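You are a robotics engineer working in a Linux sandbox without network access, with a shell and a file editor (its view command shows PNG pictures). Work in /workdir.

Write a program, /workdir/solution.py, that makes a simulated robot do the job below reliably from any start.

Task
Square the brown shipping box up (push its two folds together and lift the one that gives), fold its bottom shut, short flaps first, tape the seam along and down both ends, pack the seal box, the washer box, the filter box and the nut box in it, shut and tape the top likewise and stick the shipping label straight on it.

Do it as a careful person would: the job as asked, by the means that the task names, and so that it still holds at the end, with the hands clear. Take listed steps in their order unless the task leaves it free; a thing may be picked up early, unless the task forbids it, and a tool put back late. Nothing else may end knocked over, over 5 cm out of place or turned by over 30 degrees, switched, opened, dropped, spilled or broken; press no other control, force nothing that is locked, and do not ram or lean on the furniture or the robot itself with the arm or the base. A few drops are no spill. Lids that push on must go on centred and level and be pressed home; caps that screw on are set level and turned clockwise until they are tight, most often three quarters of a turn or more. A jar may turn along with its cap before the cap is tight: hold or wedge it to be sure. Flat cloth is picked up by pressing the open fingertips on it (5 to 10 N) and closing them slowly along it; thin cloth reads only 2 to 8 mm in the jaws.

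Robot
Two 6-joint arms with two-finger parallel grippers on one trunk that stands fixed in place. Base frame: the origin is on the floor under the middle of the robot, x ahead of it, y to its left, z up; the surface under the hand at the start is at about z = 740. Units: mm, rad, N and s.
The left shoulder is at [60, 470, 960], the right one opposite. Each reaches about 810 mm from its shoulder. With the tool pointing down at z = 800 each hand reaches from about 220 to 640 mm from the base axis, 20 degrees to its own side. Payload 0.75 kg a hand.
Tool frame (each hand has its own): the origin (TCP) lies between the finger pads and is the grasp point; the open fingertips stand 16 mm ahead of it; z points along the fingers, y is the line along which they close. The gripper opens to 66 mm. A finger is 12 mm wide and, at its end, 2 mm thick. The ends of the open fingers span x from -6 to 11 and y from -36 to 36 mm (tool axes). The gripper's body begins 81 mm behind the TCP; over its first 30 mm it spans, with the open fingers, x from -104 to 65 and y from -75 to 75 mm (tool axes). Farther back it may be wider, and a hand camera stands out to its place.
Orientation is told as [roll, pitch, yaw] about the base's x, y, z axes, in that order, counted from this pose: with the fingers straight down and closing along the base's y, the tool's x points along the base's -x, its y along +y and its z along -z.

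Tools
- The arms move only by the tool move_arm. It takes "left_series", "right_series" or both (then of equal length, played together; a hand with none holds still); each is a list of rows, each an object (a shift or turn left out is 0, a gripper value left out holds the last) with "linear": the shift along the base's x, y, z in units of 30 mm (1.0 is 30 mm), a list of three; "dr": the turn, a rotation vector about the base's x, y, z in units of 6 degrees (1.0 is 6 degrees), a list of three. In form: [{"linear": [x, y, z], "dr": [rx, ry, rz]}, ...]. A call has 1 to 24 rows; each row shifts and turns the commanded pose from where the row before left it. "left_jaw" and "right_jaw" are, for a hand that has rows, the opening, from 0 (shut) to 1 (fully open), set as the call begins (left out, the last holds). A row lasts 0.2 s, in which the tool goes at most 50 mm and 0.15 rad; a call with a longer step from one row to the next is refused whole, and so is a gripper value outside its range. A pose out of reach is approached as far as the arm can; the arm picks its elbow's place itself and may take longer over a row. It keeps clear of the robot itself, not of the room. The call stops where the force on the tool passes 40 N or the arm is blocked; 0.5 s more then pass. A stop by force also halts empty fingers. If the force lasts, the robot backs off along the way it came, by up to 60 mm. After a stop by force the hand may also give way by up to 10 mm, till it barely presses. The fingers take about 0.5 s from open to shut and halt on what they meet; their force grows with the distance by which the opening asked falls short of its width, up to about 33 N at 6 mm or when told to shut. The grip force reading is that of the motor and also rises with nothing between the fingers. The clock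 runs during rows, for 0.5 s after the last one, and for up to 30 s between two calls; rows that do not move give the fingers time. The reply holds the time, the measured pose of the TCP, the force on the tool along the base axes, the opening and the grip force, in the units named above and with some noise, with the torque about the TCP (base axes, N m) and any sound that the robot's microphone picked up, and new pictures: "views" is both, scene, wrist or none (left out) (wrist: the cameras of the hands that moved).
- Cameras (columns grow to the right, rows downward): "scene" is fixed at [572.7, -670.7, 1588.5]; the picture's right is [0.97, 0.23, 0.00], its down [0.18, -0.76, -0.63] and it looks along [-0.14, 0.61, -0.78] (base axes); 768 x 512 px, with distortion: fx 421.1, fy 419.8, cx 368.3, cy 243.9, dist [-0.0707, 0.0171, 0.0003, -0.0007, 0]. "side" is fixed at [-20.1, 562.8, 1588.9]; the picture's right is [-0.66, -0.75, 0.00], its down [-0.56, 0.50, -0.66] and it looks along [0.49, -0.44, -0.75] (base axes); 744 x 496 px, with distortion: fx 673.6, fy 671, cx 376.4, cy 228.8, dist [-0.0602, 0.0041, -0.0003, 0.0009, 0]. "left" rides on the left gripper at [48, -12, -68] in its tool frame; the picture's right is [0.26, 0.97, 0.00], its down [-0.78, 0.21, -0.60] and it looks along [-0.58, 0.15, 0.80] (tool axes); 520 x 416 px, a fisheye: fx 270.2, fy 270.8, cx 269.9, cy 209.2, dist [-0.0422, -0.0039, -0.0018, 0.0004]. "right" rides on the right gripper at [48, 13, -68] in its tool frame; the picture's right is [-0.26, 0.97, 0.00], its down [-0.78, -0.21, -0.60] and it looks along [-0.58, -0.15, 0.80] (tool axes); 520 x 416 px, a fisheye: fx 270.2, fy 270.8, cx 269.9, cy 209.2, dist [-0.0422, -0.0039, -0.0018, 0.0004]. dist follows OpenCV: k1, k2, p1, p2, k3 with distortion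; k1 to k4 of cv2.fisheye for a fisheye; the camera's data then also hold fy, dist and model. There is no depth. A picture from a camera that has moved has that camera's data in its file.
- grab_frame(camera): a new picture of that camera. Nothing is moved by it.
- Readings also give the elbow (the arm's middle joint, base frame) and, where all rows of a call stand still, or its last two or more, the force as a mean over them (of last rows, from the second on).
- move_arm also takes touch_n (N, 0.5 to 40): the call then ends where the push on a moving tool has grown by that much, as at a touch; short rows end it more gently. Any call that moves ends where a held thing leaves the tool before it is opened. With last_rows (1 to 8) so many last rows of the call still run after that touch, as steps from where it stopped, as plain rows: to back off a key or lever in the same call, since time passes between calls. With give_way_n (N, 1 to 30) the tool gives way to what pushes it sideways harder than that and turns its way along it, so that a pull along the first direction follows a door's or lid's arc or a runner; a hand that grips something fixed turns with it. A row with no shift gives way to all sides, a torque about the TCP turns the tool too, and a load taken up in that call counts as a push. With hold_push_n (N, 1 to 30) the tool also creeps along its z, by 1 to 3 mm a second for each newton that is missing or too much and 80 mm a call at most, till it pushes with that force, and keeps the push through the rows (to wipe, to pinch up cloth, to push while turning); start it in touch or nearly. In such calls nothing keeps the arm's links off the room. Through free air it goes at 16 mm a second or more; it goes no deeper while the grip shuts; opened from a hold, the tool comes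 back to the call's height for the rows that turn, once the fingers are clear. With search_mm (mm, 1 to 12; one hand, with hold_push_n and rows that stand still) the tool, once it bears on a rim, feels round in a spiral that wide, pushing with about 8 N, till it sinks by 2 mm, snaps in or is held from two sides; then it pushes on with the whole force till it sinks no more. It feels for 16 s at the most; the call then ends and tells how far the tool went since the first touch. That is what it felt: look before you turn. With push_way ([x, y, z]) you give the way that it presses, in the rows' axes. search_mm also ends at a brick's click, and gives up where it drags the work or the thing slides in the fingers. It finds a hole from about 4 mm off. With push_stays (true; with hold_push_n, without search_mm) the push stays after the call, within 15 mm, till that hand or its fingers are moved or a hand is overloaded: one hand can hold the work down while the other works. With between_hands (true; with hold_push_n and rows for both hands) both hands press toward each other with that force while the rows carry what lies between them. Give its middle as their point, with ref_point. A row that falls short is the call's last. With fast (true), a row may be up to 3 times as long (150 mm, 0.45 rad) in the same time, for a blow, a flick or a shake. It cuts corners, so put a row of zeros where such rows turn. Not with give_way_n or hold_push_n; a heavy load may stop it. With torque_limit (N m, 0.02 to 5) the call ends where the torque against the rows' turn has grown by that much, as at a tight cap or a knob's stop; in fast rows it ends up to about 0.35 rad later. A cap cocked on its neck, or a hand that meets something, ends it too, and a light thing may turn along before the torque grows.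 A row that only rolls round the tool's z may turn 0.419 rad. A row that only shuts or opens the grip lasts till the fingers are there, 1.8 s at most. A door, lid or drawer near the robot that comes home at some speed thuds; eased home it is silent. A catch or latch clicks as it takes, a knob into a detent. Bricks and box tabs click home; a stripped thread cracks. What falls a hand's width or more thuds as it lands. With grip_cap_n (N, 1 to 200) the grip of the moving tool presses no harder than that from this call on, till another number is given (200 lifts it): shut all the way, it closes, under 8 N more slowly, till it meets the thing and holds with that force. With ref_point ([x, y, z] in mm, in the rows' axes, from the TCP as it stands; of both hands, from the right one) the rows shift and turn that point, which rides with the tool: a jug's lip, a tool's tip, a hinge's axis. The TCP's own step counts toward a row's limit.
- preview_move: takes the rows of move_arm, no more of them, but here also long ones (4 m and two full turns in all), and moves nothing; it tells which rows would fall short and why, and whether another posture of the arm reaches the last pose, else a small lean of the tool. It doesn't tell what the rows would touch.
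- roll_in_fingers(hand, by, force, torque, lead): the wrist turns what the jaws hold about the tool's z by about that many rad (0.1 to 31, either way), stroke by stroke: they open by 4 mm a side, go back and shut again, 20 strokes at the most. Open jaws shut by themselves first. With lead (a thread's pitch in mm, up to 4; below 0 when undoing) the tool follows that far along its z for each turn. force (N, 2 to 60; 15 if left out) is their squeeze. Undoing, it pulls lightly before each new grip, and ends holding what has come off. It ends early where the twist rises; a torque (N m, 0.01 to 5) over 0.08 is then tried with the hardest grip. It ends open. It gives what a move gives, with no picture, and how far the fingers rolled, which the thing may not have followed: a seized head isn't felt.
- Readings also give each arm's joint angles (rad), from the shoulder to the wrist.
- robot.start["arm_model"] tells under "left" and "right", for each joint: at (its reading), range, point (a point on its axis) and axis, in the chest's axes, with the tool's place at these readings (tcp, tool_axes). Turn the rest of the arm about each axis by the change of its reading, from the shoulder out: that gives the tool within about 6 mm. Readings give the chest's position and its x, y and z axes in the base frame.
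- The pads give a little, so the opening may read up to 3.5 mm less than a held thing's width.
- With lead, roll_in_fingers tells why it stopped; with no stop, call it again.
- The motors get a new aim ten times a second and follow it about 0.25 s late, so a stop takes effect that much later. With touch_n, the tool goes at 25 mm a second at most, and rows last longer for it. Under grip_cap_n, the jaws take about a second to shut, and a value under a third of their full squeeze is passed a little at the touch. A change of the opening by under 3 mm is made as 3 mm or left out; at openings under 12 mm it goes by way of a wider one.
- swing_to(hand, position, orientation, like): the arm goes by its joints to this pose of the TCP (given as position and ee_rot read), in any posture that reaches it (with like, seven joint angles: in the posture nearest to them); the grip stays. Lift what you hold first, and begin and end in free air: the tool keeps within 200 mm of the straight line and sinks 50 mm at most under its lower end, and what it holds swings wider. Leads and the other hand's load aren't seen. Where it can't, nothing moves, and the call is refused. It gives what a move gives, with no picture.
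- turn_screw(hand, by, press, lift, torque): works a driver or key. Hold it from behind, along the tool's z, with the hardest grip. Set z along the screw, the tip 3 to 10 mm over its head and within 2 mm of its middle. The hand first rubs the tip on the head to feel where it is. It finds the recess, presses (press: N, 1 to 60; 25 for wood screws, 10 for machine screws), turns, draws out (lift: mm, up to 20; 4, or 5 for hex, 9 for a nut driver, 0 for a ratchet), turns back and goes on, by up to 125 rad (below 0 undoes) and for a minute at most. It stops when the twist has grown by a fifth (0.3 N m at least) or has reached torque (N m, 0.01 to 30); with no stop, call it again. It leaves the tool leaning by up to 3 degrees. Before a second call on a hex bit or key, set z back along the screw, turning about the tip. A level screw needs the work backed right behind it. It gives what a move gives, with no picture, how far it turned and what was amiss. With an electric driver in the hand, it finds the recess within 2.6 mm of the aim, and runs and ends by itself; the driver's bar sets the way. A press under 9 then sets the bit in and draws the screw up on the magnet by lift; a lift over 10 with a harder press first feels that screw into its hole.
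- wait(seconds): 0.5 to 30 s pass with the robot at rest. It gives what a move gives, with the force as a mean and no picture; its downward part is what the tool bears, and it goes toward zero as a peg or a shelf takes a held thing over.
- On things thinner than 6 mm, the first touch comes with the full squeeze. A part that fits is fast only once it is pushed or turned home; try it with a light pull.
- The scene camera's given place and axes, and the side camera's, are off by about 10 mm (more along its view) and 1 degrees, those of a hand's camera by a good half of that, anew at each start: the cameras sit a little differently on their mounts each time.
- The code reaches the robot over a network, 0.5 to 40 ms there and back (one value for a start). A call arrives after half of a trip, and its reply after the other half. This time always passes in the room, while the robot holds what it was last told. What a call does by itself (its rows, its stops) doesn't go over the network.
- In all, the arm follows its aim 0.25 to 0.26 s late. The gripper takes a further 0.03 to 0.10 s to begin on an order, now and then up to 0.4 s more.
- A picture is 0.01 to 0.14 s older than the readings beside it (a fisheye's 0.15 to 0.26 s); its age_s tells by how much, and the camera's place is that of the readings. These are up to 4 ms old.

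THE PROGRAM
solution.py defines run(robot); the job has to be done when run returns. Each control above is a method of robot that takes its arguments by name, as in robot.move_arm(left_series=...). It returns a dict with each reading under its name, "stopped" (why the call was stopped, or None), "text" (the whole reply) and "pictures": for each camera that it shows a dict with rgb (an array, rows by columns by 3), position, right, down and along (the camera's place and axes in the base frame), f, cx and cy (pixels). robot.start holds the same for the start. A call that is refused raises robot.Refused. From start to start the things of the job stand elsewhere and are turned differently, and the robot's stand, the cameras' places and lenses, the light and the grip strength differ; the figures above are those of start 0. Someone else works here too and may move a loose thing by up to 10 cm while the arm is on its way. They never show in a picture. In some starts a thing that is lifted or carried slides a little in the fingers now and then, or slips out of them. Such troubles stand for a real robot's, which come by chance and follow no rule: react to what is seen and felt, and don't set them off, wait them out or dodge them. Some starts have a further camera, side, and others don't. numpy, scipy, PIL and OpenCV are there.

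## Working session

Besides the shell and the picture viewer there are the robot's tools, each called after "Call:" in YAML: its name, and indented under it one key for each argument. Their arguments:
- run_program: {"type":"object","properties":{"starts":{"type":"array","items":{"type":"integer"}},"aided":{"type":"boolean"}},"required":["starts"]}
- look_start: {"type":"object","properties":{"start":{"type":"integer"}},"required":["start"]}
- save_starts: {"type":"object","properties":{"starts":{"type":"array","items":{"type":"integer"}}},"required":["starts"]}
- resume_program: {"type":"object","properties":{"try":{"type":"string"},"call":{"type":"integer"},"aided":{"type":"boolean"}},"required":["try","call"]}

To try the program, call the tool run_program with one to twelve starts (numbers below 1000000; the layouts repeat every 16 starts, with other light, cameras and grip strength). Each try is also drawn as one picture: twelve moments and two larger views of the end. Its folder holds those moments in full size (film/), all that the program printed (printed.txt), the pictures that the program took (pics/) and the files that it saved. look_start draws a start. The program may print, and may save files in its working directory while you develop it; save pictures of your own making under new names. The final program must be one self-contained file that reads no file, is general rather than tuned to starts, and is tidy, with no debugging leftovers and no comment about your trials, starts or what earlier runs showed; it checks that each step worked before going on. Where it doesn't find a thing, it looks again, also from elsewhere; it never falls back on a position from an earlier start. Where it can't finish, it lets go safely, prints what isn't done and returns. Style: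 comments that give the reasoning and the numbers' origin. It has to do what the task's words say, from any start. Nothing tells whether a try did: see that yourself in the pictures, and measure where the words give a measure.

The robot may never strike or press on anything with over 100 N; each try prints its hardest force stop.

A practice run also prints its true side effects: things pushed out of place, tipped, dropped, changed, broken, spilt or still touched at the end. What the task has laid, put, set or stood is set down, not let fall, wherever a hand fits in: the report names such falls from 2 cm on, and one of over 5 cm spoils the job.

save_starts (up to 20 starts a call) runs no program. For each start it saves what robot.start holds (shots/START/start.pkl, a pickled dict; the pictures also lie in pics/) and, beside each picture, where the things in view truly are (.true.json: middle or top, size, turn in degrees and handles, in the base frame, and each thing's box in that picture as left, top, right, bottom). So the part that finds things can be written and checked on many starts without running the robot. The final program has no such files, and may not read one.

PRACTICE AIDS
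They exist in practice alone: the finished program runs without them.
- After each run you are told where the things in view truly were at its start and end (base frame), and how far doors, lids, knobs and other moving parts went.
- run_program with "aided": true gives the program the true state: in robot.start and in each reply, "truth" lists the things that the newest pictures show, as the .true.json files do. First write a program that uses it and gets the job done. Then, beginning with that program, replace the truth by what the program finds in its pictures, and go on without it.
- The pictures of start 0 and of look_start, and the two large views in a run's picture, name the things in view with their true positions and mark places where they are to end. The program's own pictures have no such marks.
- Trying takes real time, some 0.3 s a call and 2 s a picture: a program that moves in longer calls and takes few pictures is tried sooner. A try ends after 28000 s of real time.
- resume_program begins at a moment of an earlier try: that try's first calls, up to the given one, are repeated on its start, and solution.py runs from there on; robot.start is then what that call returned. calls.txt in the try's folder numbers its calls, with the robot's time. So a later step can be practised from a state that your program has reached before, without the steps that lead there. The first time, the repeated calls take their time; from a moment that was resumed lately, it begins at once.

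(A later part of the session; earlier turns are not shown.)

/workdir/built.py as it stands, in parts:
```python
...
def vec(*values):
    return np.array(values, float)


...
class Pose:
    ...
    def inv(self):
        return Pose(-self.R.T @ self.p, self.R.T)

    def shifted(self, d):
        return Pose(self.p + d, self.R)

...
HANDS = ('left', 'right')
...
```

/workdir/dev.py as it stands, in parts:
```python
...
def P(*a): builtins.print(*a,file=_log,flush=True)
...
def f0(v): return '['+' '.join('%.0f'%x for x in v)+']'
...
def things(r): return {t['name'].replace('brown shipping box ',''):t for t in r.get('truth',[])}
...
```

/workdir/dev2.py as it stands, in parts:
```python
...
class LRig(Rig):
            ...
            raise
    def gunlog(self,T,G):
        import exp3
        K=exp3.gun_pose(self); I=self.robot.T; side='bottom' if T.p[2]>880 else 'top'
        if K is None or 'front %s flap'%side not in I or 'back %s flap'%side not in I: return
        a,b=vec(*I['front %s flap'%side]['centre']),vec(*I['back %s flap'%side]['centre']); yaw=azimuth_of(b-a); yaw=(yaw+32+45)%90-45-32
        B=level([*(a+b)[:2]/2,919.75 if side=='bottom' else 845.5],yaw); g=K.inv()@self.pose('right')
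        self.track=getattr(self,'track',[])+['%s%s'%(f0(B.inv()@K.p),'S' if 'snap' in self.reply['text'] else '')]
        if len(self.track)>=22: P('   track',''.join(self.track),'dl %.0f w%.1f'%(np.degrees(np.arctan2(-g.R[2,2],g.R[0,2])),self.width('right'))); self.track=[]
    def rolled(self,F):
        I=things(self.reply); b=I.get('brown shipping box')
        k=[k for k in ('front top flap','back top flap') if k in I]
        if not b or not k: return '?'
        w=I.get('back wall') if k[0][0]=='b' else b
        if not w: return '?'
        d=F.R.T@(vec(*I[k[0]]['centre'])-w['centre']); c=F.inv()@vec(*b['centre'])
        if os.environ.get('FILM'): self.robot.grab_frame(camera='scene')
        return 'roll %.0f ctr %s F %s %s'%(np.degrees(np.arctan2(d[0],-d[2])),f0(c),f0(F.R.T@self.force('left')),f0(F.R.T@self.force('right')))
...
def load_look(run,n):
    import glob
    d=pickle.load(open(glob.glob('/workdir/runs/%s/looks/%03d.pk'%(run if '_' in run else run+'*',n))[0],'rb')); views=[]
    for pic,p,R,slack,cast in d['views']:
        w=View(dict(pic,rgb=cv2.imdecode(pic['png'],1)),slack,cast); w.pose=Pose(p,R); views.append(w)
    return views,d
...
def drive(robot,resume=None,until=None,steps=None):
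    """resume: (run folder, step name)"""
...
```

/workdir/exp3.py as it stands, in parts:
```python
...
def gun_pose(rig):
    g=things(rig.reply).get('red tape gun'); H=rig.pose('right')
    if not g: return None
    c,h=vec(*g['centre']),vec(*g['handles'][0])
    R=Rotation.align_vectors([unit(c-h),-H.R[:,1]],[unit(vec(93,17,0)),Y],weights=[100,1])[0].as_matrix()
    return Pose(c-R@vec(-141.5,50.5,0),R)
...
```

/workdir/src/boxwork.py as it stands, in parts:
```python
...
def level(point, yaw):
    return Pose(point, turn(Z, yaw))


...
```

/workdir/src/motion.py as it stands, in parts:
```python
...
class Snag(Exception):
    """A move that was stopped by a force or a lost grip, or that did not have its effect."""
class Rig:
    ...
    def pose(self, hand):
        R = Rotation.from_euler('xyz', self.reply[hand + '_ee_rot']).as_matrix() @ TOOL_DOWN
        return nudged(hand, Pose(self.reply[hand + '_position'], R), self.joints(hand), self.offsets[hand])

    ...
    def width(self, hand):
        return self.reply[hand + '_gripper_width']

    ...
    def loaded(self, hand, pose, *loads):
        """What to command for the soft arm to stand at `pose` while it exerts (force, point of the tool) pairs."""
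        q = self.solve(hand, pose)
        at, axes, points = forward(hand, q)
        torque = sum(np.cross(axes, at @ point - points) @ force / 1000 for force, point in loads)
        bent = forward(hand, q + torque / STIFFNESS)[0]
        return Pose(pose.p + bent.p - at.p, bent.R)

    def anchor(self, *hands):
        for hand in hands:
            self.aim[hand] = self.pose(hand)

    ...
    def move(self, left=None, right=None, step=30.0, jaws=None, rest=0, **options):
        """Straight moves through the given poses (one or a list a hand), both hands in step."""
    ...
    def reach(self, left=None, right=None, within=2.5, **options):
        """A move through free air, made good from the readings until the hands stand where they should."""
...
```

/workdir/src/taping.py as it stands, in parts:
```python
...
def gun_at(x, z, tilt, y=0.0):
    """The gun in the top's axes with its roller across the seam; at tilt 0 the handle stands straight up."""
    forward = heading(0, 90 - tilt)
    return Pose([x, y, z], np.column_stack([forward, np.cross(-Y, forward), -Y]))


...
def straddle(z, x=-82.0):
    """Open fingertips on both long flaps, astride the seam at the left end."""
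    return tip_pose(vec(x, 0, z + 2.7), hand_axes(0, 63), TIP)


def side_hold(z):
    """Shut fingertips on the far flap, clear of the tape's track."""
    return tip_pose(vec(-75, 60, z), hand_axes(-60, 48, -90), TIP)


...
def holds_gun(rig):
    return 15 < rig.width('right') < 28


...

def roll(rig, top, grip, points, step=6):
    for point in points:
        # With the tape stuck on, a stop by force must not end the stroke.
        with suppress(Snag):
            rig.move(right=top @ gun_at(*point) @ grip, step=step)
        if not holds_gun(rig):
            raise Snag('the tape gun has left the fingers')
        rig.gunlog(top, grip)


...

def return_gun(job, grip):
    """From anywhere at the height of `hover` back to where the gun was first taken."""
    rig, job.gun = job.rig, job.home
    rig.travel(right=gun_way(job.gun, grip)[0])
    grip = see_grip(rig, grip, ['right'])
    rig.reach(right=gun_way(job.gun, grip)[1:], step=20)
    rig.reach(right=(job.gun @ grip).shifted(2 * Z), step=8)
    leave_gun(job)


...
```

View /workdir/tmp/v.png

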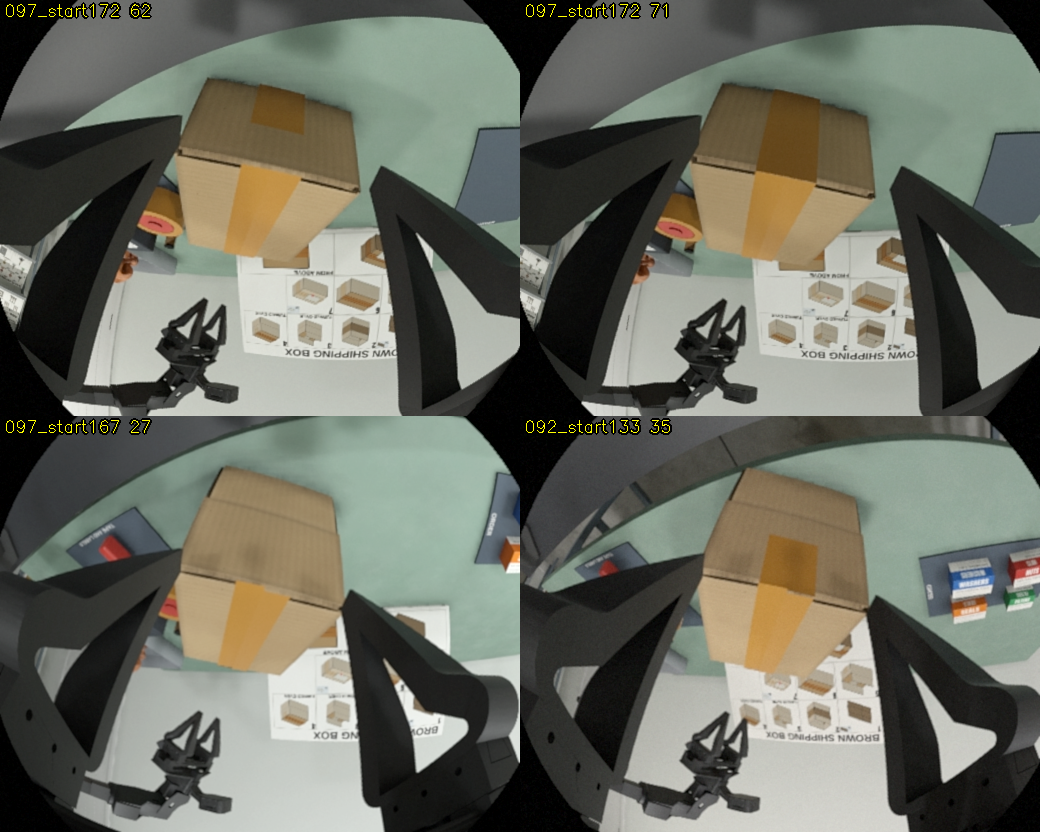

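```bash
cd /workdir; cat > tmp/tr.py <<'E'
import glob,re,sys,numpy as np
for f in sorted(glob.glob('/workdir/runs/%s*/log.txt'%(sys.argv[1] if len(sys.argv)>1 else '0[7-9]'))):
    top=None; L=open(f).read().split('\n'); sh=0
    for i,l in enumerate(L):
        if l.startswith('   top'): top=l[7:]
        if 'track' in l:
            pts=re.findall(r'\[(-?\d+) (-?\d+) (-?\d+)\](S?)',l); 
            res=next((m for m in L[i:] if m.startswith('tape ')),'')
            print(f.split('/')[-2][:12].ljust(12),top.split()[2][:3],' '.join('%4d,%3d,%3d%1s'%(int(p[0]),int(p[1]),int(p[2]),p[3]) for p in pts[11:18]),'S' in [p[3] for p in pts[18:]],res[16:23],l[l.index('dl'):][:6])
E
python3 tmp/tr.py
```

```text
074_start15  917 -106,-18, 11  -142,-24,  0  -142,-21,-18  -126,-21,-24  -126,-19,-34  -125,-23,-66  -126,-23,-81  True  ####-  dl 38 
074_start15  917 -123, -4,  4  -143, -6,  9  -145, -4, -5  -127, -5,-12  -128, -2,-23  -128, -4,-54  -128, -5,-70  True  #####  dl 37 
084_start17  917 -120,-11,  5  -140,-11, 11  -142, -8, -1  -128, -8,-10  -129, -5,-15  -129,  1,-47  -129,  4,-63  True  #####  dl 44 
084_start19  917 -111,-14, 10  -145,-18,  3  -147,-15,-11  -126,-14,-19  -127, -6,-30  -129, -8,-59  -126, -8,-74  True  #####  dl 37 
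084_start20  918 -123,-15,  1  -147,-20,  3  -149,-17,-11  -126,-17,-18  -126,-16,-23  -128,-11,-57  -128, -9,-74  True  #####  dl 40 
084_start22  917 -111, -6, 11  -137, -9, 13  -139, -5,  2  -128, -5,-11  -127, -6,-16S -127, -9,-51  -128,-11,-68  True  #####  dl 39 
084_start22  917 -108,-15, 11  -140,-22,  1  -141,-20,-19  -126,-19,-24  -126,-15,-31  -126,-14,-66  -126,-15,-80  True  #####  dl 37 
084_start22  843 -107, -1, 11  -139, -1,  3  -141,  0, -9  -125, -5,-17  -126, -7,-27  -126, -7,-58S -126, -9,-74  True  #####  dl 41 
084_start25  917 -104,-17, 11  -141,-23, -1  -142,-23,-14  -125,-22,-25  -128,-17,-35  -126,-17,-64  -126,-16,-81  True  #####  dl 38 
084_start25  917 -124,-22, -1  -147,-22,  4  -147,-21, -8  -127,-20,-17  -126,-16,-28  -125,-17,-58  -126,-17,-74  True  #####  dl 38 
092_start129 917 -120,-19,  3  -141,-21,  8  -144,-19, -4  -126,-14,-11  -126,-13,-18  -127,-16,-52  -125,-17,-68  True  #####  dl 48 
092_start129 843 -101, -2, 12  -141, -2,  1  -142, -2,-12  -126, -2,-19  -126, -2,-29  -126,  0,-59S -126, -4,-78  True  #####  dl 38 
092_start133 917 -125,-26, -6  -149,-25,  0  -150,-25,-17  -125,-22,-21  -126,-22,-26  -125,-22,-57  -126,-23,-73  True  #####  dl 39 
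092_start133 842 -110, -6, 10  -142, -6,  3  -142, -5,-10  -125, -6,-17  -126, -9,-25  -126, -9,-56S -125,-10,-73  True  #####  dl 38 
097_start162 917 -123,-18,  0  -149,-17,  7  -148,-16, -8  -127,-14,-14  -126,-11,-22  -126,-12,-54  -127,-14,-71  True  #####  dl 38 
097_start163 917 -121,-23,  2  -143,-25,  4  -145,-23,-12  -126,-19,-19  -127,-10,-30  -128,-10,-59  -129,-12,-77  True  #####  dl 36 
097_start163 844 -106, -1, 11  -139,  0,  2  -141,  2, -9  -125,  0,-20  -125,  2,-30  -125,  0,-60S -126, -1,-77  True  #####  dl 38 
097_start167 917 -103,-15, 11  -132,-21, -2  -132,-21, -5  -125,-29,-27  -125,-28,-35  -126,-28,-73  -127,-25,-87  False  -----  dl 38 
097_start172 917 -124,-12,  1  -145,-10,  6  -143, -7, -9  -127, -6,-18  -129, -1,-28  -127, -4,-57  -126, -6,-73  True  #####  dl 38 
097_start172 844 -103, -7, 12  -138,-13,  3  -136,-11, -9  -125,-13,-22  -126,-15,-32  -126,-17,-64  -125,-17,-79  False  -----  dl 38 
097_start172 844 -110,  1, 11  -141,  0,  4  -140,  1, -7  -127,  0,-18  -127,  6,-28  -127,  2,-58S -127, -1,-75  True  #####  dl 37 
097_start174 917 -122,-15,  2  -146,-12,  6  -147,-13, -6  -126,-10,-13  -128, -9,-19  -129, -6,-50  -128, -8,-67  True  #####  dl 47 
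097_start175 917 -117, -3,  9  -140, -4,  7  -138,  0,-10  -126, -3,-19  -127, -4,-27  -126, -6,-58  -128, -7,-77  True  #####  dl 50 
```

```bash
cd /workdir; ./py - <<'E' 2>&1 | tail -20
E
cat > tmp/a.py <<'E'
from dev2 import *
for n in range(28,38):
    v,d=load_look('097_start167',n); print(n,d['t'],d['hands'],{h:f0(d['tool'][h][0]) for h in HANDS})
E
./py tmp/a.py; awk '$2>440' runs/097_start167/calls.txt | tr '\n' ';' | sed 's/ s move_arm//g' | cut -c1-1500; ls runs/097_start167/film; cat runs/097_start167/printed.txt | tail -5
```

```text
28 435.2 ('right',) {'left': '[309 33 939]', 'right': '[311 -176 1144]'}
29 438.0 ('right',) {'left': '[309 33 939]', 'right': '[343 -317 963]'}
30 445.4 ('right',) {'left': '[309 33 939]', 'right': '[378 -263 828]'}
31 462.7 ('right',) {'left': '[309 33 939]', 'right': '[340 -317 961]'}
32 470.8 ('right',) {'left': '[310 33 939]', 'right': '[364 -279 828]'}
33 486.1 ('left', 'right') {'left': '[310 33 939]', 'right': '[554 -125 1057]'}
34 538.3 ('right',) {'left': '[360 79 933]', 'right': '[311 -333 951]'}
35 540.7 ('right',) {'left': '[360 79 933]', 'right': '[282 -284 1023]'}
36 543.7 ('right',) {'left': '[360 79 933]', 'right': '[324 -360 916]'}
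37 546.6 ('right',) {'left': '[360 79 933]', 'right': '[270 -315 1094]'}
308 442.6;309 444.4;310 445.4 s wait;311 445.4 s grab_frame;312 446.2;313 447.5;314 448.3;315 449.0;316 449.7;317 451.4;318 453.6;319 455.1;320 457.1;321 461.6;322 462.7 s wait;323 462.7 s grab_frame;324 467.2;325 469.0;326 469.8;327 470.8 s wait;328 470.8 s grab_frame;329 471.6;330 472.3;331 473.6;332 474.3;333 476.2;334 478.0;335 479.8;336 485.1;337 486.1 s wait;338 486.1 s grab_frame;339 486.1 s grab_frame;340 487.5;341 488.5;342 490.4;343 492.2;344 493.5;345 494.8;346 496.3;347 497.7;348 499.4;349 502.1;350 505.1;351 507.2;352 509.3;353 510.0;354 511.3;355 512.0;356 513.7;357 516.2;358 519.4;359 522.1;360 524.3;361 525.4;362 527.1;363 528.4;364 530.3;365 531.5;366 533.4;367 537.3;368 538.3 s wait;369 538.3 s grab_frame;370 539.7;371 540.7 s wait;372 540.7 s grab_frame;373 542.7;374 543.7 s wait;375 543.8 s grab_frame;376 545.5;377 546.6 s wait;378 546.6 s grab_frame;
00_0s.png
01_27s.png
02_52s.png
03_75s.png
04_103s.png
05_148s.png
06_189s.png
07_238s.png
08_295s.png
09_364s.png
10_450s.png
11_547s.png
```

```bash
cd /workdir; cat > solution.py <<'E'
import sys
sys.path.insert(0,'/workdir')
from dev2 import *
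def run(robot):
    r=robot.start; print(r['text'][:700])
    for c in ('scene','side','left','right'):
        try: q=robot.grab_frame(camera=c); print(c,things(q).get('red tape gun'))
        except Exception as e: print(e)
E
```

```text
(no output)
```

Call:
resume_program:
  try: "097_start167"
  call: 365
  aided: true

```text
start 167: the program ran to its end; ended at 532 s after 4 calls; force stops 0; side effects: ct gun is still touched; ct carton left is still touched; ct carton back bottom is still touched; picture: runs/098_start167/film.png
truly, at the start (base frame, mm): brown shipping box middle [420.0, 195.0, 742.0], turned -105.0 degrees; seal box middle [434.0, 447.0, 764.0], turned 92.0 degrees; brown shipping box inside top [377.0, 206.0, 818.0], turned -105.0 degrees; washer box middle [334.0, 447.0, 766.0], turned 87.0 degrees; filter box middle [434.0, 577.0, 763.0], turned 89.0 degrees; nut box middle [334.0, 577.0, 765.0], turned 93.0 degrees; shipping label middle [459.0, -371.0, 821.0], turned -88.0 degrees; brown shipping box back bottom flap middle [296.0, 73.0, 751.0], turned to 0.0 degrees (shut 90.0, open 0.0); brown shipping box back wall middle [381.0, 50.0, 751.0], turned to 178.0 degrees (shut 90.0, open 0.0); brown shipping box back top flap middle [467.0, 27.0, 751.0], turned to 0.0 degrees (shut 90.0, open 0.0); brown shipping box front bottom flap middle [334.0, 218.0, 742.0], turned to 0.0 degrees (shut 90.0, open 0.0); brown shipping box left bottom flap middle [347.0, 251.0, 748.0], turned to 0.0 degrees (shut 90.0, open 0.0); brown shipping box left wall middle [429.0, 229.0, 748.0], turned to 2.0 degrees (shut 90.0, open 0.0); brown shipping box front top flap middle [506.0, 172.0, 742.0], turned to 0.0 degrees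 (shut 90.0, open 0.0); red tape gun middle [415.0, -237.0, 775.0], turned 2.0 degrees; order board middle [384.0, 507.0, 743.0], turned 0.0 degrees
truly, at the end (base frame, mm): brown shipping box middle [277.0, -18.0, 866.0], turned -23.0 degrees; seal box middle [434.0, 447.0, 764.0], turned 92.0 degrees; brown shipping box inside top [307.0, 53.0, 911.0], turned -23.0 degrees; washer box middle [334.0, 447.0, 766.0], turned 87.0 degrees; filter box middle [434.0, 577.0, 763.0], turned 89.0 degrees; nut box middle [334.0, 577.0, 765.0], turned 93.0 degrees; shipping label middle [459.0, -371.0, 821.0], turned -88.0 degrees; brown shipping box back bottom flap middle [328.0, 86.0, 917.0], turned to 90.3 degrees (shut 90.0, open 0.0); brown shipping box right bottom flap middle [378.0, 24.0, 913.0], turned to 90.0 degrees (shut 90.0, open 0.0); brown shipping box back wall middle [342.0, 121.0, 866.0], turned to 92.6 degrees (shut 90.0, open 0.0); red tape gun middle [237.0, 71.0, 1026.0], turned -31.0 degrees; brown shipping box front bottom flap middle [292.0, 17.0, 917.0], turned to 90.2 degrees (shut 90.0, open 0.0); brown shipping box right wall middle [413.0, 8.0, 866.0], turned to 87.4 degrees (shut 90.0, open 0.0); brown shipping box left bottom flap middle [241.0, 78.0, 913.0], turned to 90.0 degrees (shut 90.0, open 0.0); brown shipping box back top flap middle [343.0, 122.0, 778.0], turned to -1.1 degrees (shut 90.0, open 0.0); brown shipping box left wall middle [207.0, 95.0, 866.0], turned to 87.4 degrees (shut 90.0, open 0.0)
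truly, parts that move: brown shipping box back bottom flap turns from 90 (shut) to 0 (open) degrees: 0 at the start, -3.6 to 90.3 on the way, 90.3 at the end; brown shipping box back wall turns from 90 (shut) to 0 (open) degrees: 178 at the start, 45 to 178 on the way, 92.6 at the end; brown shipping box back top flap turns from 90 (shut) to 0 (open) degrees: 0 at the start, -1.7 to 4.8 on the way, -1.1 at the end; brown shipping box front bottom flap turns from 90 (shut) to 0 (open) degrees: 0 at the start, -3.8 to 90.3 on the way, 90.2 at the end; brown shipping box left bottom flap turns from 90 (shut) to 0 (open) degrees: 0 at the start, -0.1 to 149.1 on the way, 90 at the end; brown shipping box left wall turns from 90 (shut) to 0 (open) degrees: 2 at the start, 2 to 135 on the way, 87.4 at the end; brown shipping box front top flap turns from 90 (shut) to 0 (open) degrees: 0 at the start, -1.3 to 5.4 on the way, 0.5 at the end; brown shipping box left top flap turns from 90 (shut) to 0 (open) degrees: 0 at the start, 0 to 0 on the way, 0 at the end
t: 531.5
left_position: [357.4, 84.0, 935.0]
left_ee_rot: [-0.75, 0.033, -0.063]
left_force: [-3.5, 2.6, 20.5]
left_moment: [-0.04, 0.09, -0.13]
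left_gripper_width: 0.0
left_grip_force: 24.1
left_joint angles: [0.677, 0.279, 0.0, 1.819, 0.911, 0.808, 0.051]
left_elbow: [169.1, 381.9, 1232.0]
right_position: [183.1, 105.8, 1032.5]
right_ee_rot: [-1.156, -0.368, 1.789]
right_force: [-0.9, 2.1, 13.0]
right_moment: [-1.09, -1.76, 0.15]
right_gripper_width: 27.1
right_grip_force: 31.1
right_joint angles: [1.667, 0.599, 0.0, 1.197, -1.236, 1.234, 0.51]
right_elbow: [38.9, -252.8, 1173.7]
right joints allow a turn about the tool's z of: [2.443, -3.491]
chest position: [-0.3, -0.0, 960.1]
chest axes
scene {'name': 'red tape gun', 'centre': [237.0, 71.0, 1026.0], 'size': [307.0, 125.0, 58.0], 'yaw': -31.0, 'tilt': 77, 'foot_top_z': [912.0, 1140.0], 'handles': [[154.0, 116.0, 1041.0]]}
side {'name': 'red tape gun', 'centre': [237.0, 71.0, 1026.0], 'size': [307.0, 125.0, 58.0], 'yaw': -31.0, 'tilt': 77, 'foot_top_z': [912.0, 1140.0], 'handles': [[154.0, 116.0, 1041.0]]}
left {'name': 'red tape gun', 'centre': [237.0, 71.0, 1026.0], 'size': [307.0, 125.0, 58.0], 'yaw': -31.0, 'tilt': 77, 'foot_top_z': [912.0, 1140.0], 'handles': [[154.0, 116.0, 1040.0]]}
right {'name': 'red tape gun', 'centre': [237.0, 71.0, 1026.0], 'size': [307.0, 125.0, 58.0], 'yaw': -31.0, 'tilt': 77, 'foot_top_z': [912.0, 1140.0], 'handles': [[154.0, 116.0, 1040.0]]}
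```

```bash
cd /workdir; sed -i 's/for p in pts\[11:18\]/for p in pts[int(sys.argv[2]):int(sys.argv[3])]/' tmp/tr.py; python3 tmp/tr.py '0[7-9]' 2 10
```

```text
074_start15  917  124,  4,-46   124,  7,-21   121,  8,  4   118, 11,  7   120, 11,  4   126, -5, -6    31,  2, 11S  -30,-13, 11  True  ####-  dl 38 
074_start15  917  125, 11,-39   124, 13,-12   108, 16, 11   104, 15, 12    96, 18, 12    55, 13, 12     3,  9, 12   -36,  5, 12  True  #####  dl 37 
084_start17  917  127,  1,-39   126,  6,-15   109, 11, 10   103, 10, 13    95, 13, 12    53,  6, 11     7,  0, 11   -34,  0, 11  True  #####  dl 44 
084_start19  917  125,  5,-46   125,  6,-19   119,  8,  5   106, 10, 10   104, 12, 12    51,  7, 12     7, -1, 11   -32, -2, 11  True  #####  dl 37 
084_start20  918  127,  0,-42   126,  2,-20   118,  7,  6   101,  8, 10    95, 12, 11    51,  5, 11     5,  1, 11   -38, -4, 10  True  #####  dl 40 
084_start22  917  126,  4,-36   125,  6,-11   109, 10, 15   108, 10, 15   101, 11, 12    54,  6, 12     9, -2, 11   -33, -1, 12  True  #####  dl 39 
084_start22  917  125, -2,-48   125,  4,-20   119,  6,  4   118,  6,  6   119,  4,  3   126, -8, -9    28,  3, 11S  -30,-10, 10  True  #####  dl 37 
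084_start22  843  127, -3,-42S  127, -1,-20   118,  2,  5   117,  2, 10   120,  1,  5    57,  0, 11    10, -7, 11   -32, -2, 11  True  #####  dl 41 
084_start25  917  126,  3,-49   126,  3,-24   121,  5,  2   121,  8,  4   125,  0,-13   125, -8, -6    33, -3, 10   -25,-11, 10  True  #####  dl 38 
084_start25  917  126,  0,-46   126, -2,-20   119,  1,  6   109,  4, 11    98,  8, 11    52,  2, 11     9, -8, 10   -35, -8, 11  True  #####  dl 38 
092_start129 917  126,  0,-42   126,  3,-17   109,  6, 11   100,  5, 11    93,  9, 11    50,  4, 11     6, -4, 11   -38, -8, 11  True  #####  dl 48 
092_start129 843  125,-16,-44S  126,-12,-25   121,-11,  3   117,-10,  8   118,-10,  5    66, -8, 10    24,-11, 10   -21, -9, 10  True  #####  dl 38 
092_start133 917  126,  0,-46   127,  1,-20   121,  6,  5   111,  8, 10    91,  8, 11    49,  2, 11     6, -3, 11   -38, -9, 11  True  #####  dl 39 
092_start133 842  126,-19,-45S  125,-16,-25   119,-13,  4   116,-12,  9   118,-14,  4    60, -7, 10    14,-10, 11   -31, -7, 11  True  #####  dl 38 
097_start162 917  126,  0,-42   126,  2,-16   109,  7, 10   103,  6, 11    96,  6, 11    48,  3, 11     9, -3, 11   -40, -5, 11  True  #####  dl 38 
097_start163 917  124,  7,-45   127,  8,-19   119, 11,  5   116, 12,  9   123,  9,  1    99,  4, 11    26, -6, 10   -32,-12, 11  True  #####  dl 36 
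097_start163 844  125,-14,-44S  126,-11,-24   119, -8,  5   117, -7,  8   119, -8,  4    70,  1, 11    26, -4, 11   -25, -3, 11  True  #####  dl 38 
097_start167 917  125,  7,-43   126,  8,-18   118, 12,  7   116, 11,  8   125,  9,  0   122,  0,  3    25,  2, 11   -27, -9, 11  False  -----  dl 38 
097_start172 917  124,  1,-41   125,  3,-16   114,  6,  9   104,  9, 11    96, 10, 12    51,  5, 11     6,  3, 11   -34, -1, 11  True  #####  dl 38 
097_start172 844  127,  0,-45S  126,  1,-26   125,  2,  1   117,  3,  7   118,  5,  5    77,  3, 11    30,  1, 10   -27, -7, 10  False  -----  dl 38 
097_start172 844  125, -3,-41S  128,  1,-22   116,  4,  6   109,  3, 11   100,  9, 11    54,  5, 12     6,  4, 12   -31,  5, 11  True  #####  dl 37 
097_start174 917  126,  3,-39   126,  7,-18   110, 10, 10   101,  7, 11    96, 10, 12    51,  6, 11     3,  0, 11   -37, -2, 12  True  #####  dl 47 
097_start175 917  125,  4,-39   127,  5,-18   110,  8, 10   103,  9, 12    94, 10, 11    51,  7, 11     6,  2, 11   -36,  3, 11  True  #####  dl 50 
```

View /workdir/runs/098_start167/film.png

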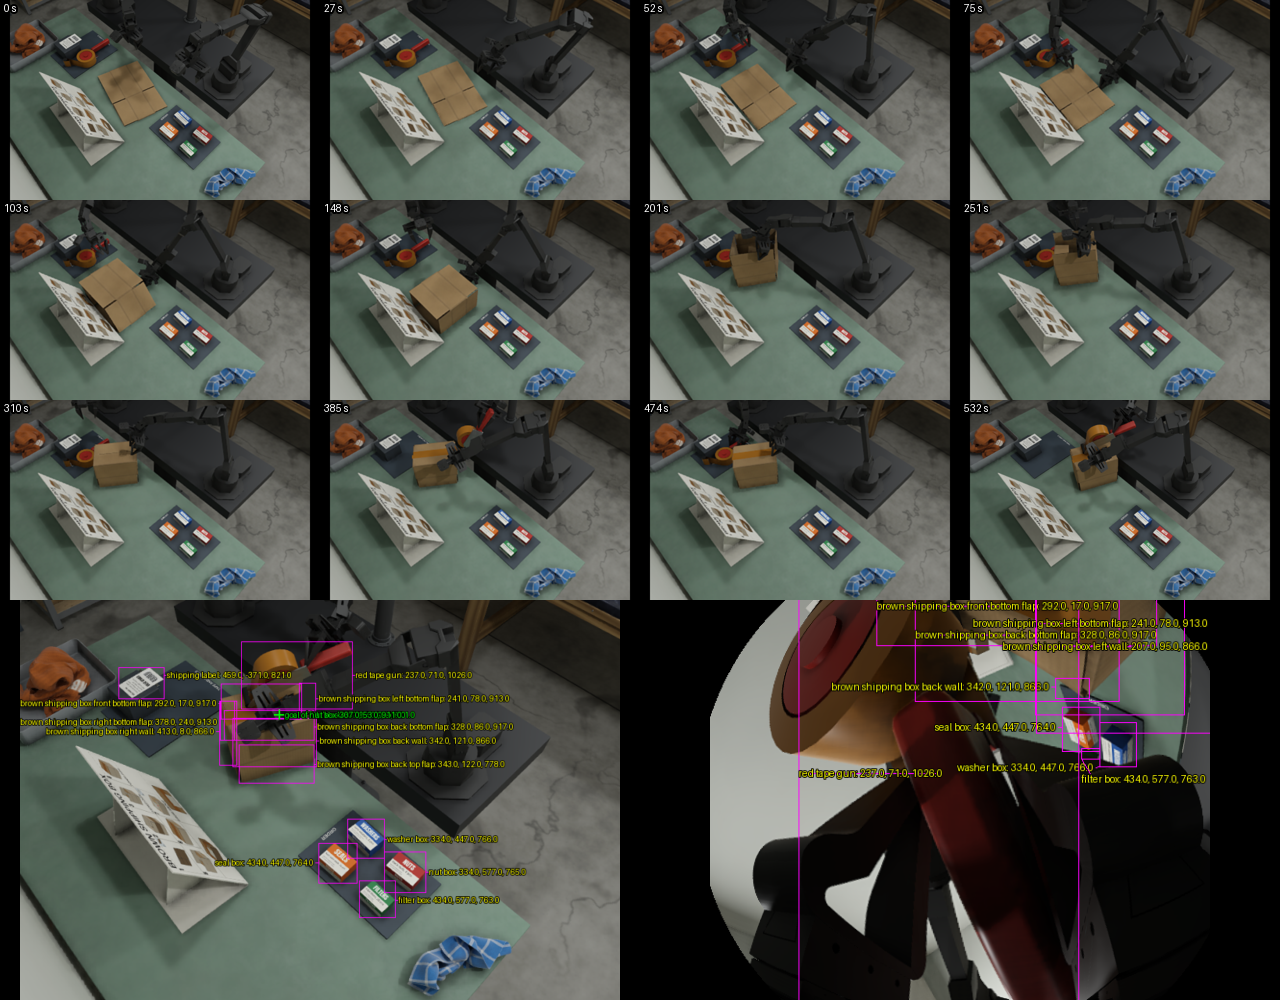

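```bash
cd /workdir; python3 - <<'E'
s=open('dev2.py').read()
old=s[s.index("    def gunlog("):s.index("    def rolled(")]
new='''    def gunlog(self,T,G):
        import exp3
        K=exp3.gun_pose(self); I=self.robot.T; side='bottom' if T.p[2]>880 else 'top'
        c,m=T.inv()@(self.aim['right']@G.inv()).p,T.inv()@(self.pose('right')@G.inv()).p; t=vec(0,0,0); dl=0; sh=vec(0,0)
        if K is not None and 'front %s flap'%side in I and 'back %s flap'%side in I:
            a,b=vec(*I['front %s flap'%side]['centre']),vec(*I['back %s flap'%side]['centre']); yaw=(I['brown shipping box']['yaw']+32+45)%90-45-32
            B=level([*(a+b)[:2]/2,919.75 if side=='bottom' else 845.5],yaw); g=K.inv()@self.pose('right'); t=B.inv()@K.p; dl=np.degrees(np.arctan2(-g.R[2,2],g.R[0,2])); sh=(T.inv()@B.p)[:2]
        P('   tk c%-16s m%-16s t%-16s%1s box%s dl%.0f w%.1f'%(f0(c),f0(m),f0(t),'S' if 'snap' in self.reply['text'] else '',f0(sh),dl,self.width('right')))
'''
s=s.replace(old,new); open('dev2.py','w').write(s)
E
cat > solution.py <<'E'
import sys
sys.path.insert(0,'/workdir')
from dev2 import *
def run(robot):
    drive(robot,resume=('097_start167','tape1'),until='turn_over')
E
./ck 097_start167; ./ck 097_start172; ./ck 097_start163; ./ck 092_start133
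```

```text
097_start167 survey@1 square_box@28 stand_up@104 fold1@121 tape1@208
097_start172 survey@1 square_box@28 stand_up@103 fold1@120 tape1@211 turn_over@288 pack@330 fold2@484 tape2@582 stick_label@764 end@846
097_start163 survey@1 square_box@28 stand_up@174 fold1@191 tape1@274 turn_over@354 pack@394 fold2@546 tape2@638 stick_label@719 end@801
092_start133 survey@1 square_box@28 stand_up@188 fold1@206 tape1@275 turn_over@352 pack@391 fold2@550 tape2@647 stick_label@728 end@808
```

```bash
cd /workdir; python3 - <<'E'
s=open('src/taping.py').read()
old=s[s.index("def roll("):s.index("def return_gun")]
new='''class Stroke:
    """Leads the gun's roller over the box. The soft arm trails by up to two centimetres under the tape's pull, so
    the readings are used to keep the roller on the seam and to tell when it is round a corner."""

    def __init__(self, rig, top, grip):
        self.rig, self.top, self.grip, self.aside = rig, top, grip, 0.0

    def roller(self):
        return self.top.inv() @ (self.rig.pose('right') @ self.grip.inv()).p

    def roll(self, *points, step=6):
        for x, z, tilt in points:
            # With the tape stuck on, a stop by force must not end the stroke.
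            with suppress(Snag):
                self.rig.move(right=self.top @ gun_at(x, z, tilt, self.aside) @ self.grip, step=step)
            self.rig.gunlog(self.top, self.grip)
            if not holds_gun(self.rig):
                raise Snag('the tape gun has left the fingers')
            self.aside = np.clip(self.aside - 0.4 * self.roller()[1], -20, 20)


def lay_tape(job, grip):
    rig, top = job.rig, job.box.top
    stroke = Stroke(rig, top, grip)
    rig.reach(right=top @ gun_at(148, -57, 0) @ grip)
    stroke.roll((110, -57, 0), (78, -57, 0), (78, -35, 0))
    wall = stroke.roller()[0]
    stroke.roll((90, -15, 0), (100, 10, 0))
    for more in range(5):
        stroke.roll((92 - 6 * more, 16 + 3 * more, 5))
        if stroke.roller()[0] < wall - 20:
            break
    else:
        raise Snag('the roller does not get over the edge')
    stroke.roll((75, -3, 10), (40, -6, 15), (-10, -6, 20))
    rig.move(left=top @ straddle(25, -95), step=8)
    rig.anchor('left')
    rig.move(left=top @ side_hold(30), jaws={'left': 0})
    rig.reach(left=top @ side_hold(15))
    rig.move(left=rig.loaded('left', top @ side_hold(0), (-9 * Z, TIP)), step=6)
    stroke.roll((-50, -8, 25), (-95, -8, 35), (-125, -6, 45), (-147, 2, 53), (-147, -10, 53), (-115, -10, 53), (-96, -10, 53),
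                (-96, -45, 53), (-96, -62, 53), (-150, -62, 45))
    stroke.roll((-160, -20, 35), (-160, 30, 30), (-160, 75, 25), step=15)
    rig.move(right=top @ gun_at(-60, 75, 10, -60) @ grip, left=(top @ side_hold(80)).shifted(top.R @ vec(-20, 40, 0)), step=20)


'''
s=s.replace(old,new)
s=s.replace("    return 15 < rig.width('right') < 28\n","    \"\"\"The handle is 21 mm thick, and reads more where it has twisted between the pads.\"\"\"\n    return 15 < rig.width('right') < 40 and rig.reply['right_grip_force'] > 15\n")
open('src/taping.py','w').write(s)
E
```

```text
(no output)
```

Call:
resume_program:
  try: "097_start167"
  call: 208
  aided: true

```text
start 167: the program ran to its end; ended at 706 s after 279 calls; force stops 0; side effects: none; picture: runs/099_start167/film.png
truly, at the start (base frame, mm): brown shipping box middle [420.0, 195.0, 742.0], turned -105.0 degrees; seal box middle [434.0, 447.0, 764.0], turned 92.0 degrees; brown shipping box inside top [377.0, 206.0, 818.0], turned -105.0 degrees; washer box middle [334.0, 447.0, 766.0], turned 87.0 degrees; filter box middle [434.0, 577.0, 763.0], turned 89.0 degrees; nut box middle [334.0, 577.0, 765.0], turned 93.0 degrees; shipping label middle [459.0, -371.0, 821.0], turned -88.0 degrees; brown shipping box back bottom flap middle [296.0, 73.0, 751.0], turned to 0.0 degrees (shut 90.0, open 0.0); brown shipping box back wall middle [381.0, 50.0, 751.0], turned to 178.0 degrees (shut 90.0, open 0.0); brown shipping box back top flap middle [467.0, 27.0, 751.0], turned to 0.0 degrees (shut 90.0, open 0.0); brown shipping box front bottom flap middle [334.0, 218.0, 742.0], turned to 0.0 degrees (shut 90.0, open 0.0); brown shipping box left bottom flap middle [347.0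, 251.0, 748.0], turned to 0.0 degrees (shut 90.0, open 0.0); brown shipping box left wall middle [429.0, 229.0, 748.0], turned to 2.0 degrees (shut 90.0, open 0.0); brown shipping box front top flap middle [506.0, 172.0, 742.0], turned to 0.0 degrees (shut 90.0, open 0.0); red tape gun middle [415.0, -237.0, 775.0], turned 2.0 degrees; order board middle [384.0, 507.0, 743.0], turned 0.0 degrees
truly, at the end (base frame, mm): brown shipping box middle [324.0, -51.0, 866.0], turned -29.0 degrees; seal box middle [434.0, 447.0, 764.0], turned 92.0 degrees; brown shipping box inside top [361.0, 16.0, 911.0], turned -29.0 degrees; washer box middle [334.0, 447.0, 766.0], turned 87.0 degrees; filter box middle [434.0, 577.0, 763.0], turned 89.0 degrees; nut box middle [334.0, 577.0, 765.0], turned 93.0 degrees; shipping label middle [459.0, -371.0, 821.0], turned -88.0 degrees; brown shipping box right bottom flap middle [429.0, -20.0, 913.0], turned to 90.0 degrees (shut 90.0, open 0.0); brown shipping box right wall middle [462.0, -40.0, 866.0], turned to 87.4 degrees (shut 90.0, open 0.0); brown shipping box left bottom flap middle [299.0, 48.0, 913.0], turned to 90.0 degrees (shut 90.0, open 0.0); brown shipping box left wall middle [266.0, 68.0, 866.0], turned to 87.4 degrees (shut 90.0, open 0.0); brown shipping box front bottom flap middle [342.0, -18.0, 917.0], turned to 90.3 degrees (shut 90.0, open 0.0); brown shipping box back bottom flap middle [385.0, 46.0, 917.0], turned to 90.3 degrees (shut 90.0, open 0.0); brown shipping box right top flap middle [462.0, -40.0, 782.0], turned to -0.0 degrees (shut 90.0, open 0.0); brown shipping box left top flap middle [266.0, 68.0, 782.0], turned to 0.0 degrees (shut 90.0, open 0.0); brown shipping box back wall middle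 [404.0, 80.0, 866.0], turned to 92.6 degrees (shut 90.0, open 0.0)
truly, parts that move: brown shipping box back bottom flap turns from 90 (shut) to 0 (open) degrees: 0 at the start, -3.6 to 90.3 on the way, 90.3 at the end; brown shipping box back wall turns from 90 (shut) to 0 (open) degrees: 178 at the start, 45 to 178 on the way, 92.6 at the end; brown shipping box back top flap turns from 90 (shut) to 0 (open) degrees: 0 at the start, -2.1 to 4.8 on the way, 1.4 at the end; brown shipping box front bottom flap turns from 90 (shut) to 0 (open) degrees: 0 at the start, -3.8 to 90.3 on the way, 90.3 at the end; brown shipping box left bottom flap turns from 90 (shut) to 0 (open) degrees: 0 at the start, -0.1 to 149.1 on the way, 90 at the end; brown shipping box left wall turns from 90 (shut) to 0 (open) degrees: 2 at the start, 2 to 135 on the way, 87.4 at the end; brown shipping box front top flap turns from 90 (shut) to 0 (open) degrees: 0 at the start, -1.3 to 5.4 on the way, 0.8 at the end; brown shipping box left top flap turns from 90 (shut) to 0 (open) degrees: 0 at the start, 0 to 0 on the way, 0 at the end
```

```bash
cd /workdir; ./last 60 | cut -c1-150
```

```text
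== 099_start167  (487 calls)
   SHORT ('roll', 115) ['right hand out of reach, approached as f:row 7 (row 7: the arm is stretched; short by 7.0 mm and 0.01']
   tk c[-135 -3 12]     m[-135 -3 12]     t[-101 -5 10]      box[-38 -2] dl38 w21.8
   SHORT ('roll', 115) ['right hand out of reach, approached as f:row 4 (row 4: the arm is stretched; short by 4.0 mm and 0.0 ']
   tk c[-141 -8 2]      m[-141 -8 2]      t[-97 -7 12]       box[-38 -2] dl36 w22.9
   tk c[-115 -8 -10]    m[-113 -7 2]      t[-69 -8 11]       box[-38 -2] dl37 w22.9
   tk c[-96 -6 -10]     m[-94 -5 2]       t[-52 -6 10]       box[-38 -2] dl37 w22.9
   tk c[-96 -4 -45]     m[-86 4 -19]      t[-27 -4 10]       box[-38 -2] dl39 w28.3
   tk c[-96 -5 -62]     m[-83 2 -32]      t[-18 -10 9]       box[-38 -2] dl41 w32.1
   tk c[-150 -6 -62]    m[-123 2 -39]     t[-44 -26 8]       box[-38 -3] dl45 w35.1
   tk c[-160 -7 -20]    m[-156 -10 -25]   t[-88 -79 8]     S box[-38 -3] dl57 w27.1
   SHORT ('roll', 115) ['right hand out of reach, approached as f:row 4 (row 4: the arm is stretched; short by 16.0 mm and 0.0']
   tk c[-167 -9 4]      m[-167 -9 4]      t[-142 -69 3]      box[-38 -3] dl52 w21.6
   SHORT ('roll', 115) ['right hand out of reach, approached as f:row 1 (row 1: the arm is stretched; short by 8.0 mm and 0.0 ']
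   tk c[-167 -8 -2]     m[-167 -8 -2]     t[-142 -67 -3]     box[-38 -3] dl51 w21.6
  see#15 the grip q0.46 n17 [6 0 8 0 -8 -1] | 
  see#16 the tape gun q0.74 n63 [-0 -6 0 0 0 1] | [420 -244 775] y4.0 t0
  see#17 the box q0.87 n245 [-33 12 0 0 0 4 93 81 85 109 72] | [320 -55 866] y-30.0 t90 c87 bb=90 fb=90 lb=90 rb=90 bt=2
   top [366.3 5.7 917.4] -30.7
tape ########### ----- #####
held l e[-1 -7 26] F[-4 2 25] r e[7 3 -4] F[-6 -3 -1] [318 -60 866] y-30.0 t90 c87 bb=90 fb=90 lb=90 rb=90 ft=4
  see#19 the box q0.79 n117 [4 -4 -0 0 0 -0 93 80 86 110 71] | [318 -61 866] y-30.0 t90 c87 bb=90 fb=90 lb=90 rb=90 bt=-2 ft=4
   top [367.3 0.3 917.4] -31.1
  see#20 the tape gun q0.75 n64 [0 0 -0 0 0 0] | 
  see#21 the tape gun q0.63 n43 [0 2 0 0 0 -0] | [420 -244 775] y4.0 t0
  see#22 the grip q0.59 n54 [5 -0 -2 0 15 1] | 
   seen grip [-195.1 33.7 -2.0] delta 36.8 twist -0.8
   grip p [-195.2 40.5 1.6] delta 36.2 twist 0.2 w 21.6
   tk c[110 0 -57]      m[128 -4 -64]     t[125 -1 -65]      box[-7 -1] dl36 w21.6
   tk c[78 1 -57]       m[116 -4 -62]     t[126 -2 -66]      box[-7 -1] dl36 w22.3
   tk c[78 3 -35]       m[115 -2 -35]     t[126 0 -40]       box[-7 -1] dl36 w22.3
   tk c[90 4 -15]       m[115 1 -15]      t[126 4 -19]       box[-7 -1] dl36 w22.3
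   tk c[100 3 10]       m[111 6 12]       t[118 10 8]        box[-7 -1] dl36 w22.1
   tk c[92 1 16]        m[95 6 14]        t[96 9 10]         box[-7 -1] dl36 w21.6
   tk c[86 -2 19]       m[91 3 14]        t[91 7 10]         box[-7 -1] dl36 w21.6
   tk c[75 -3 -3]       m[86 6 15]        t[87 7 11]         box[-7 -1] dl37 w21.6
   tk c[40 -6 -6]       m[53 6 15]        t[55 8 11]         box[-7 -1] dl36 w21.6
   tk c[-10 -8 -6]      m[4 4 15]         t[5 3 10]          box[-7 -1] dl37 w21.6
   tk c[-50 -10 -8]     m[-36 2 15]       t[-36 -0 10]       box[-8 0] dl37 w21.6
   tk c[-95 -10 -8]     m[-81 2 14]       t[-76 -3 10]       box[-8 0] dl38 w21.8
   tk c[-125 -11 -6]    m[-113 -1 13]     t[-107 -5 11]      box[-8 0] dl37 w21.8
   SHORT ('roll', 115) ['right hand out of reach, approached as f:row 7 (row 7: the arm is stretched; short by 7.0 mm and 0.01']
   tk c[-139 -6 1]      m[-139 -6 1]      t[-137 -8 -2]      box[-8 0] dl37 w21.6
   SHORT ('roll', 115) ['right hand out of reach, approached as f:row 2 (row 2: the arm is stretched; short by 6.0 mm and 0.01']
   tk c[-141 -8 -9]     m[-141 -8 -9]     t[-139 -12 -14]    box[-8 0] dl37 w21.6
   tk c[-115 -5 -10]    m[-126 -6 -13]    t[-126 -9 -21]     box[-8 0] dl37 w21.6
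   tk c[-96 -3 -10]     m[-115 -4 -14]    t[-127 -2 -31]     box[-7 1] dl35 w22.5
   tk c[-96 -1 -45]     m[-115 -6 -50]    t[-126 -3 -68]     box[-7 1] dl35 w22.5
   tk c[-96 1 -62]      m[-115 -3 -60]    t[-127 -0 -78]     box[-6 0] dl35 w22.5
   tk c[-150 2 -62]     m[-147 0 -56]     t[-160 2 -72]      box[-6 0] dl36 w22.5
   tk c[-160 2 -20]     m[-158 -1 -19]    t[-173 3 -32]      box[-6 0] dl35 w22.5
   SHORT ('roll', 115) ['right hand out of reach, approached as f:row 2 (row 2: the arm is stretched; short by 9.0 mm and 0.01']
   tk c[-156 -1 -2]     m[-156 -1 -2]     t[-175 3 -15]      box[-6 0] dl35 w22.5
   SHORT ('roll', 115) ['right hand out of reach, approached as f:row 1 (row 1: the arm is stretched; short by 3.0 mm and 0.01']
   tk c[-157 -2 3]      m[-157 -2 3]      t[-165 2 -6]       box[-6 0] dl35 w21.8
  see#23 the grip q0.46 n19 [4 0 0 -1 1 -1] | 
  see#24 the tape gun q0.76 n65 [-1 -5 -0 0 0 -1] | [421 -246 775] y2.0 t0
  see#25 the box q0.93 n278 [-4 8 0 0 0 1 92 81 85 83 84] | [324 -51 866] y-29.0 t90 c87 bb=90 fb=90 lb=90 rb=90
   top [367.8 9.6 917.5] -29.7
tape ########### ##### #####
=== turn_over t706 n279
```

```bash
cd /workdir; grep -v -E "see#|SHORT" runs/099_start167/log.txt | cut -c1-110 | head -48; ls -la --time-style=full-iso runs/099_start167/ck_* runs/098_start167/ runs/099_start167/solution.py | cut -c30-
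```

```text
=== tape1 t301 n1
held l e[4 -6 29] F[-2 -1 26] r e[2 5 5] F[-3 -2 -4] [328 -83 866] y-35.0 t90 c88 bb=90 fb=90 lb=90 ft=2
   top [382.0 -25.5 917.3] -35.7
   seen grip [-196.6 33.7 -2.9] delta 37.9 twist -0.8
   grip p [-198.6 40.4 -1.8] delta 38.3 twist 0.6 w 21.6
   tk c[110 0 -57]      m[127 -3 -65]     t[125 -4 -69]      box[-7 -2] dl38 w21.6
   tk c[78 1 -57]       m[112 -4 -65]     t[126 -4 -72]      box[-7 -2] dl38 w22.5
   tk c[78 3 -35]       m[111 -2 -43]     t[126 -1 -49]      box[-7 -2] dl38 w22.5
   tk c[90 4 -15]       m[112 2 -19]      t[125 2 -25]       box[-7 -2] dl38 w22.5
   tk c[100 3 10]       m[110 5 9]        t[122 6 3]         box[-7 -2] dl38 w22.3
   tk c[92 1 16]        m[110 3 9]        t[120 3 4]         box[-7 -2] dl38 w22.3
   tk c[86 -0 19]       m[105 -0 14]      t[116 -0 8]        box[-7 -2] dl38 w22.3
   tk c[80 -0 22]       m[79 3 19]        t[79 3 14]         box[-7 -2] dl38 w21.6
   tk c[75 -1 -3]       m[81 10 17]       t[80 8 11]         box[-7 -2] dl39 w21.6
   tk c[40 -5 -6]       m[51 6 17]        t[51 2 10]         box[-7 -2] dl39 w21.6
   tk c[-10 -8 -6]      m[5 6 16]         t[10 0 10]         box[-7 -2] dl39 w21.8
   tk c[-50 -10 -8]     m[-35 5 15]       t[-28 -6 10]       box[-7 -0] dl40 w21.8
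   tk c[-95 -12 -8]     m[-81 2 11]       t[-69 -9 11]       box[-7 -0] dl40 w22.3
   tk c[-125 -13 -6]    m[-115 -1 8]      t[-103 -11 10]     box[-7 -0] dl40 w22.3
   tk c[-141 -7 -4]     m[-141 -7 -4]     t[-140 -15 -12]    box[-7 -0] dl39 w21.6
   tk c[-141 -9 -5]     m[-141 -9 -5]     t[-139 -20 -11]    box[-7 -0] dl40 w21.6
   tk c[-115 -6 -10]    m[-127 -9 -22]    t[-128 -17 -31]    box[-7 -0] dl39 w21.8
   tk c[-96 -2 -10]     m[-117 -7 -20]    t[-128 -16 -39]    box[-7 -0] dl39 w22.7
   tk c[-96 0 -45]      m[-115 -5 -57]    t[-128 -10 -78]    box[-7 -0] dl38 w22.9
   tk c[-96 2 -62]      m[-115 -3 -66]    t[-127 -10 -86]    box[-6 0] dl39 w22.9
   tk c[-150 4 -62]     m[-146 -3 -63]    t[-160 -5 -82]     box[-6 0] dl37 w22.7
   tk c[-160 5 -20]     m[-159 1 -27]     t[-176 1 -41]      box[-6 0] dl37 w22.7
   tk c[-159 1 -13]     m[-159 1 -13]     t[-175 -1 -28]     box[-6 0] dl38 w22.7
   tk c[-157 -1 -5]     m[-157 -1 -5]     t[-173 -3 -19]     box[-6 0] dl37 w22.7
   top [383.3 -17.3 917.5] -34.8
tape ########### ----- #####
held l e[2 -7 28] F[-4 3 25] r e[5 2 -6] F[-6 -3 -1] [333 -80 866] y-34.0 t90 c87 bb=90 fb=90 lb=90 rb=90 ft=4
   top [387.2 -22.8 917.2] -34.8
   HEARD stopped in row 5 (right hand): the held thing left the tool; the commanded pose is now the measured o
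   STOP ('grasp_gun', 65) stopped in row 5 (right hand): the held thing left the tool; the comma {'right': '[4
   seen grip [-196.1 33.8 -0.4] delta 36.7 twist -1.2
   grip p [-196.6 40.5 2.3] delta 36.1 twist -0.2 w 21.6
   tk c[110 -0 -57]     m[127 -3 -63]     t[126 1 -65]       box[-9 -0] dl36 w21.6
   tk c[78 1 -57]       m[106 -2 -64]     t[128 -0 -67]      box[-23 -0] dl36 w21.8
   tk c[78 2 -35]       m[95 1 -37]       t[127 8 -41]       box[-34 -1] dl36 w21.8
   tk c[90 1 -15]       m[93 5 -15]       t[126 8 -18]       box[-38 -1] dl36 w21.8
   tk c[100 -0 10]      m[101 5 11]       t[131 10 8]        box[-38 -1] dl36 w21.6
   tk c[92 -3 16]       m[94 2 10]        t[125 8 7]         box[-38 -1] dl35 w21.6
   tk c[86 -3 19]       m[88 1 12]        t[120 7 9]         box[-38 -1] dl35 w21.6
   tk c[80 -4 22]       m[82 -1 19]       t[111 3 16]        box[-38 -1] dl36 w21.6
   tk c[74 -3 25]       m[76 1 23]        t[106 4 19]        box[-38 -1] dl36 w21.6
   tk c[68 -4 28]       m[70 1 24]        t[100 6 21]        box[-38 -1] dl36 w21.6
   tk c[75 -4 -3]       m[76 7 15]        t[103 8 11]      S box[-38 -1] dl36 w21.6
 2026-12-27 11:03:47.051724746 +0000 runs/099_start167/ck_tape1.pk
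 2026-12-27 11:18:48.221724972 +0000 runs/099_start167/ck_turn_over.pk
 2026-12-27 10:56:11.805900646 +0000 runs/099_start167/solution.py



 4096 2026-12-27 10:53:47.877895385 +0000 .
 4096 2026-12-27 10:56:11.801900646 +0000 ..
 7490 1970-01-01 00:00:00.000000000 +0000 calls.txt
 4096 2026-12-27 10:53:47.869895385 +0000 film
58983 1970-01-01 00:00:00.000000000 +0000 film.png
    0 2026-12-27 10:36:25.509857287 +0000 log.txt
 4096 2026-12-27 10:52:56.967687374 +0000 pics
 1451 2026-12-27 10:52:56.973893525 +0000 printed.txt
  286 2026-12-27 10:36:24.718880137 +0000 solution.py
```

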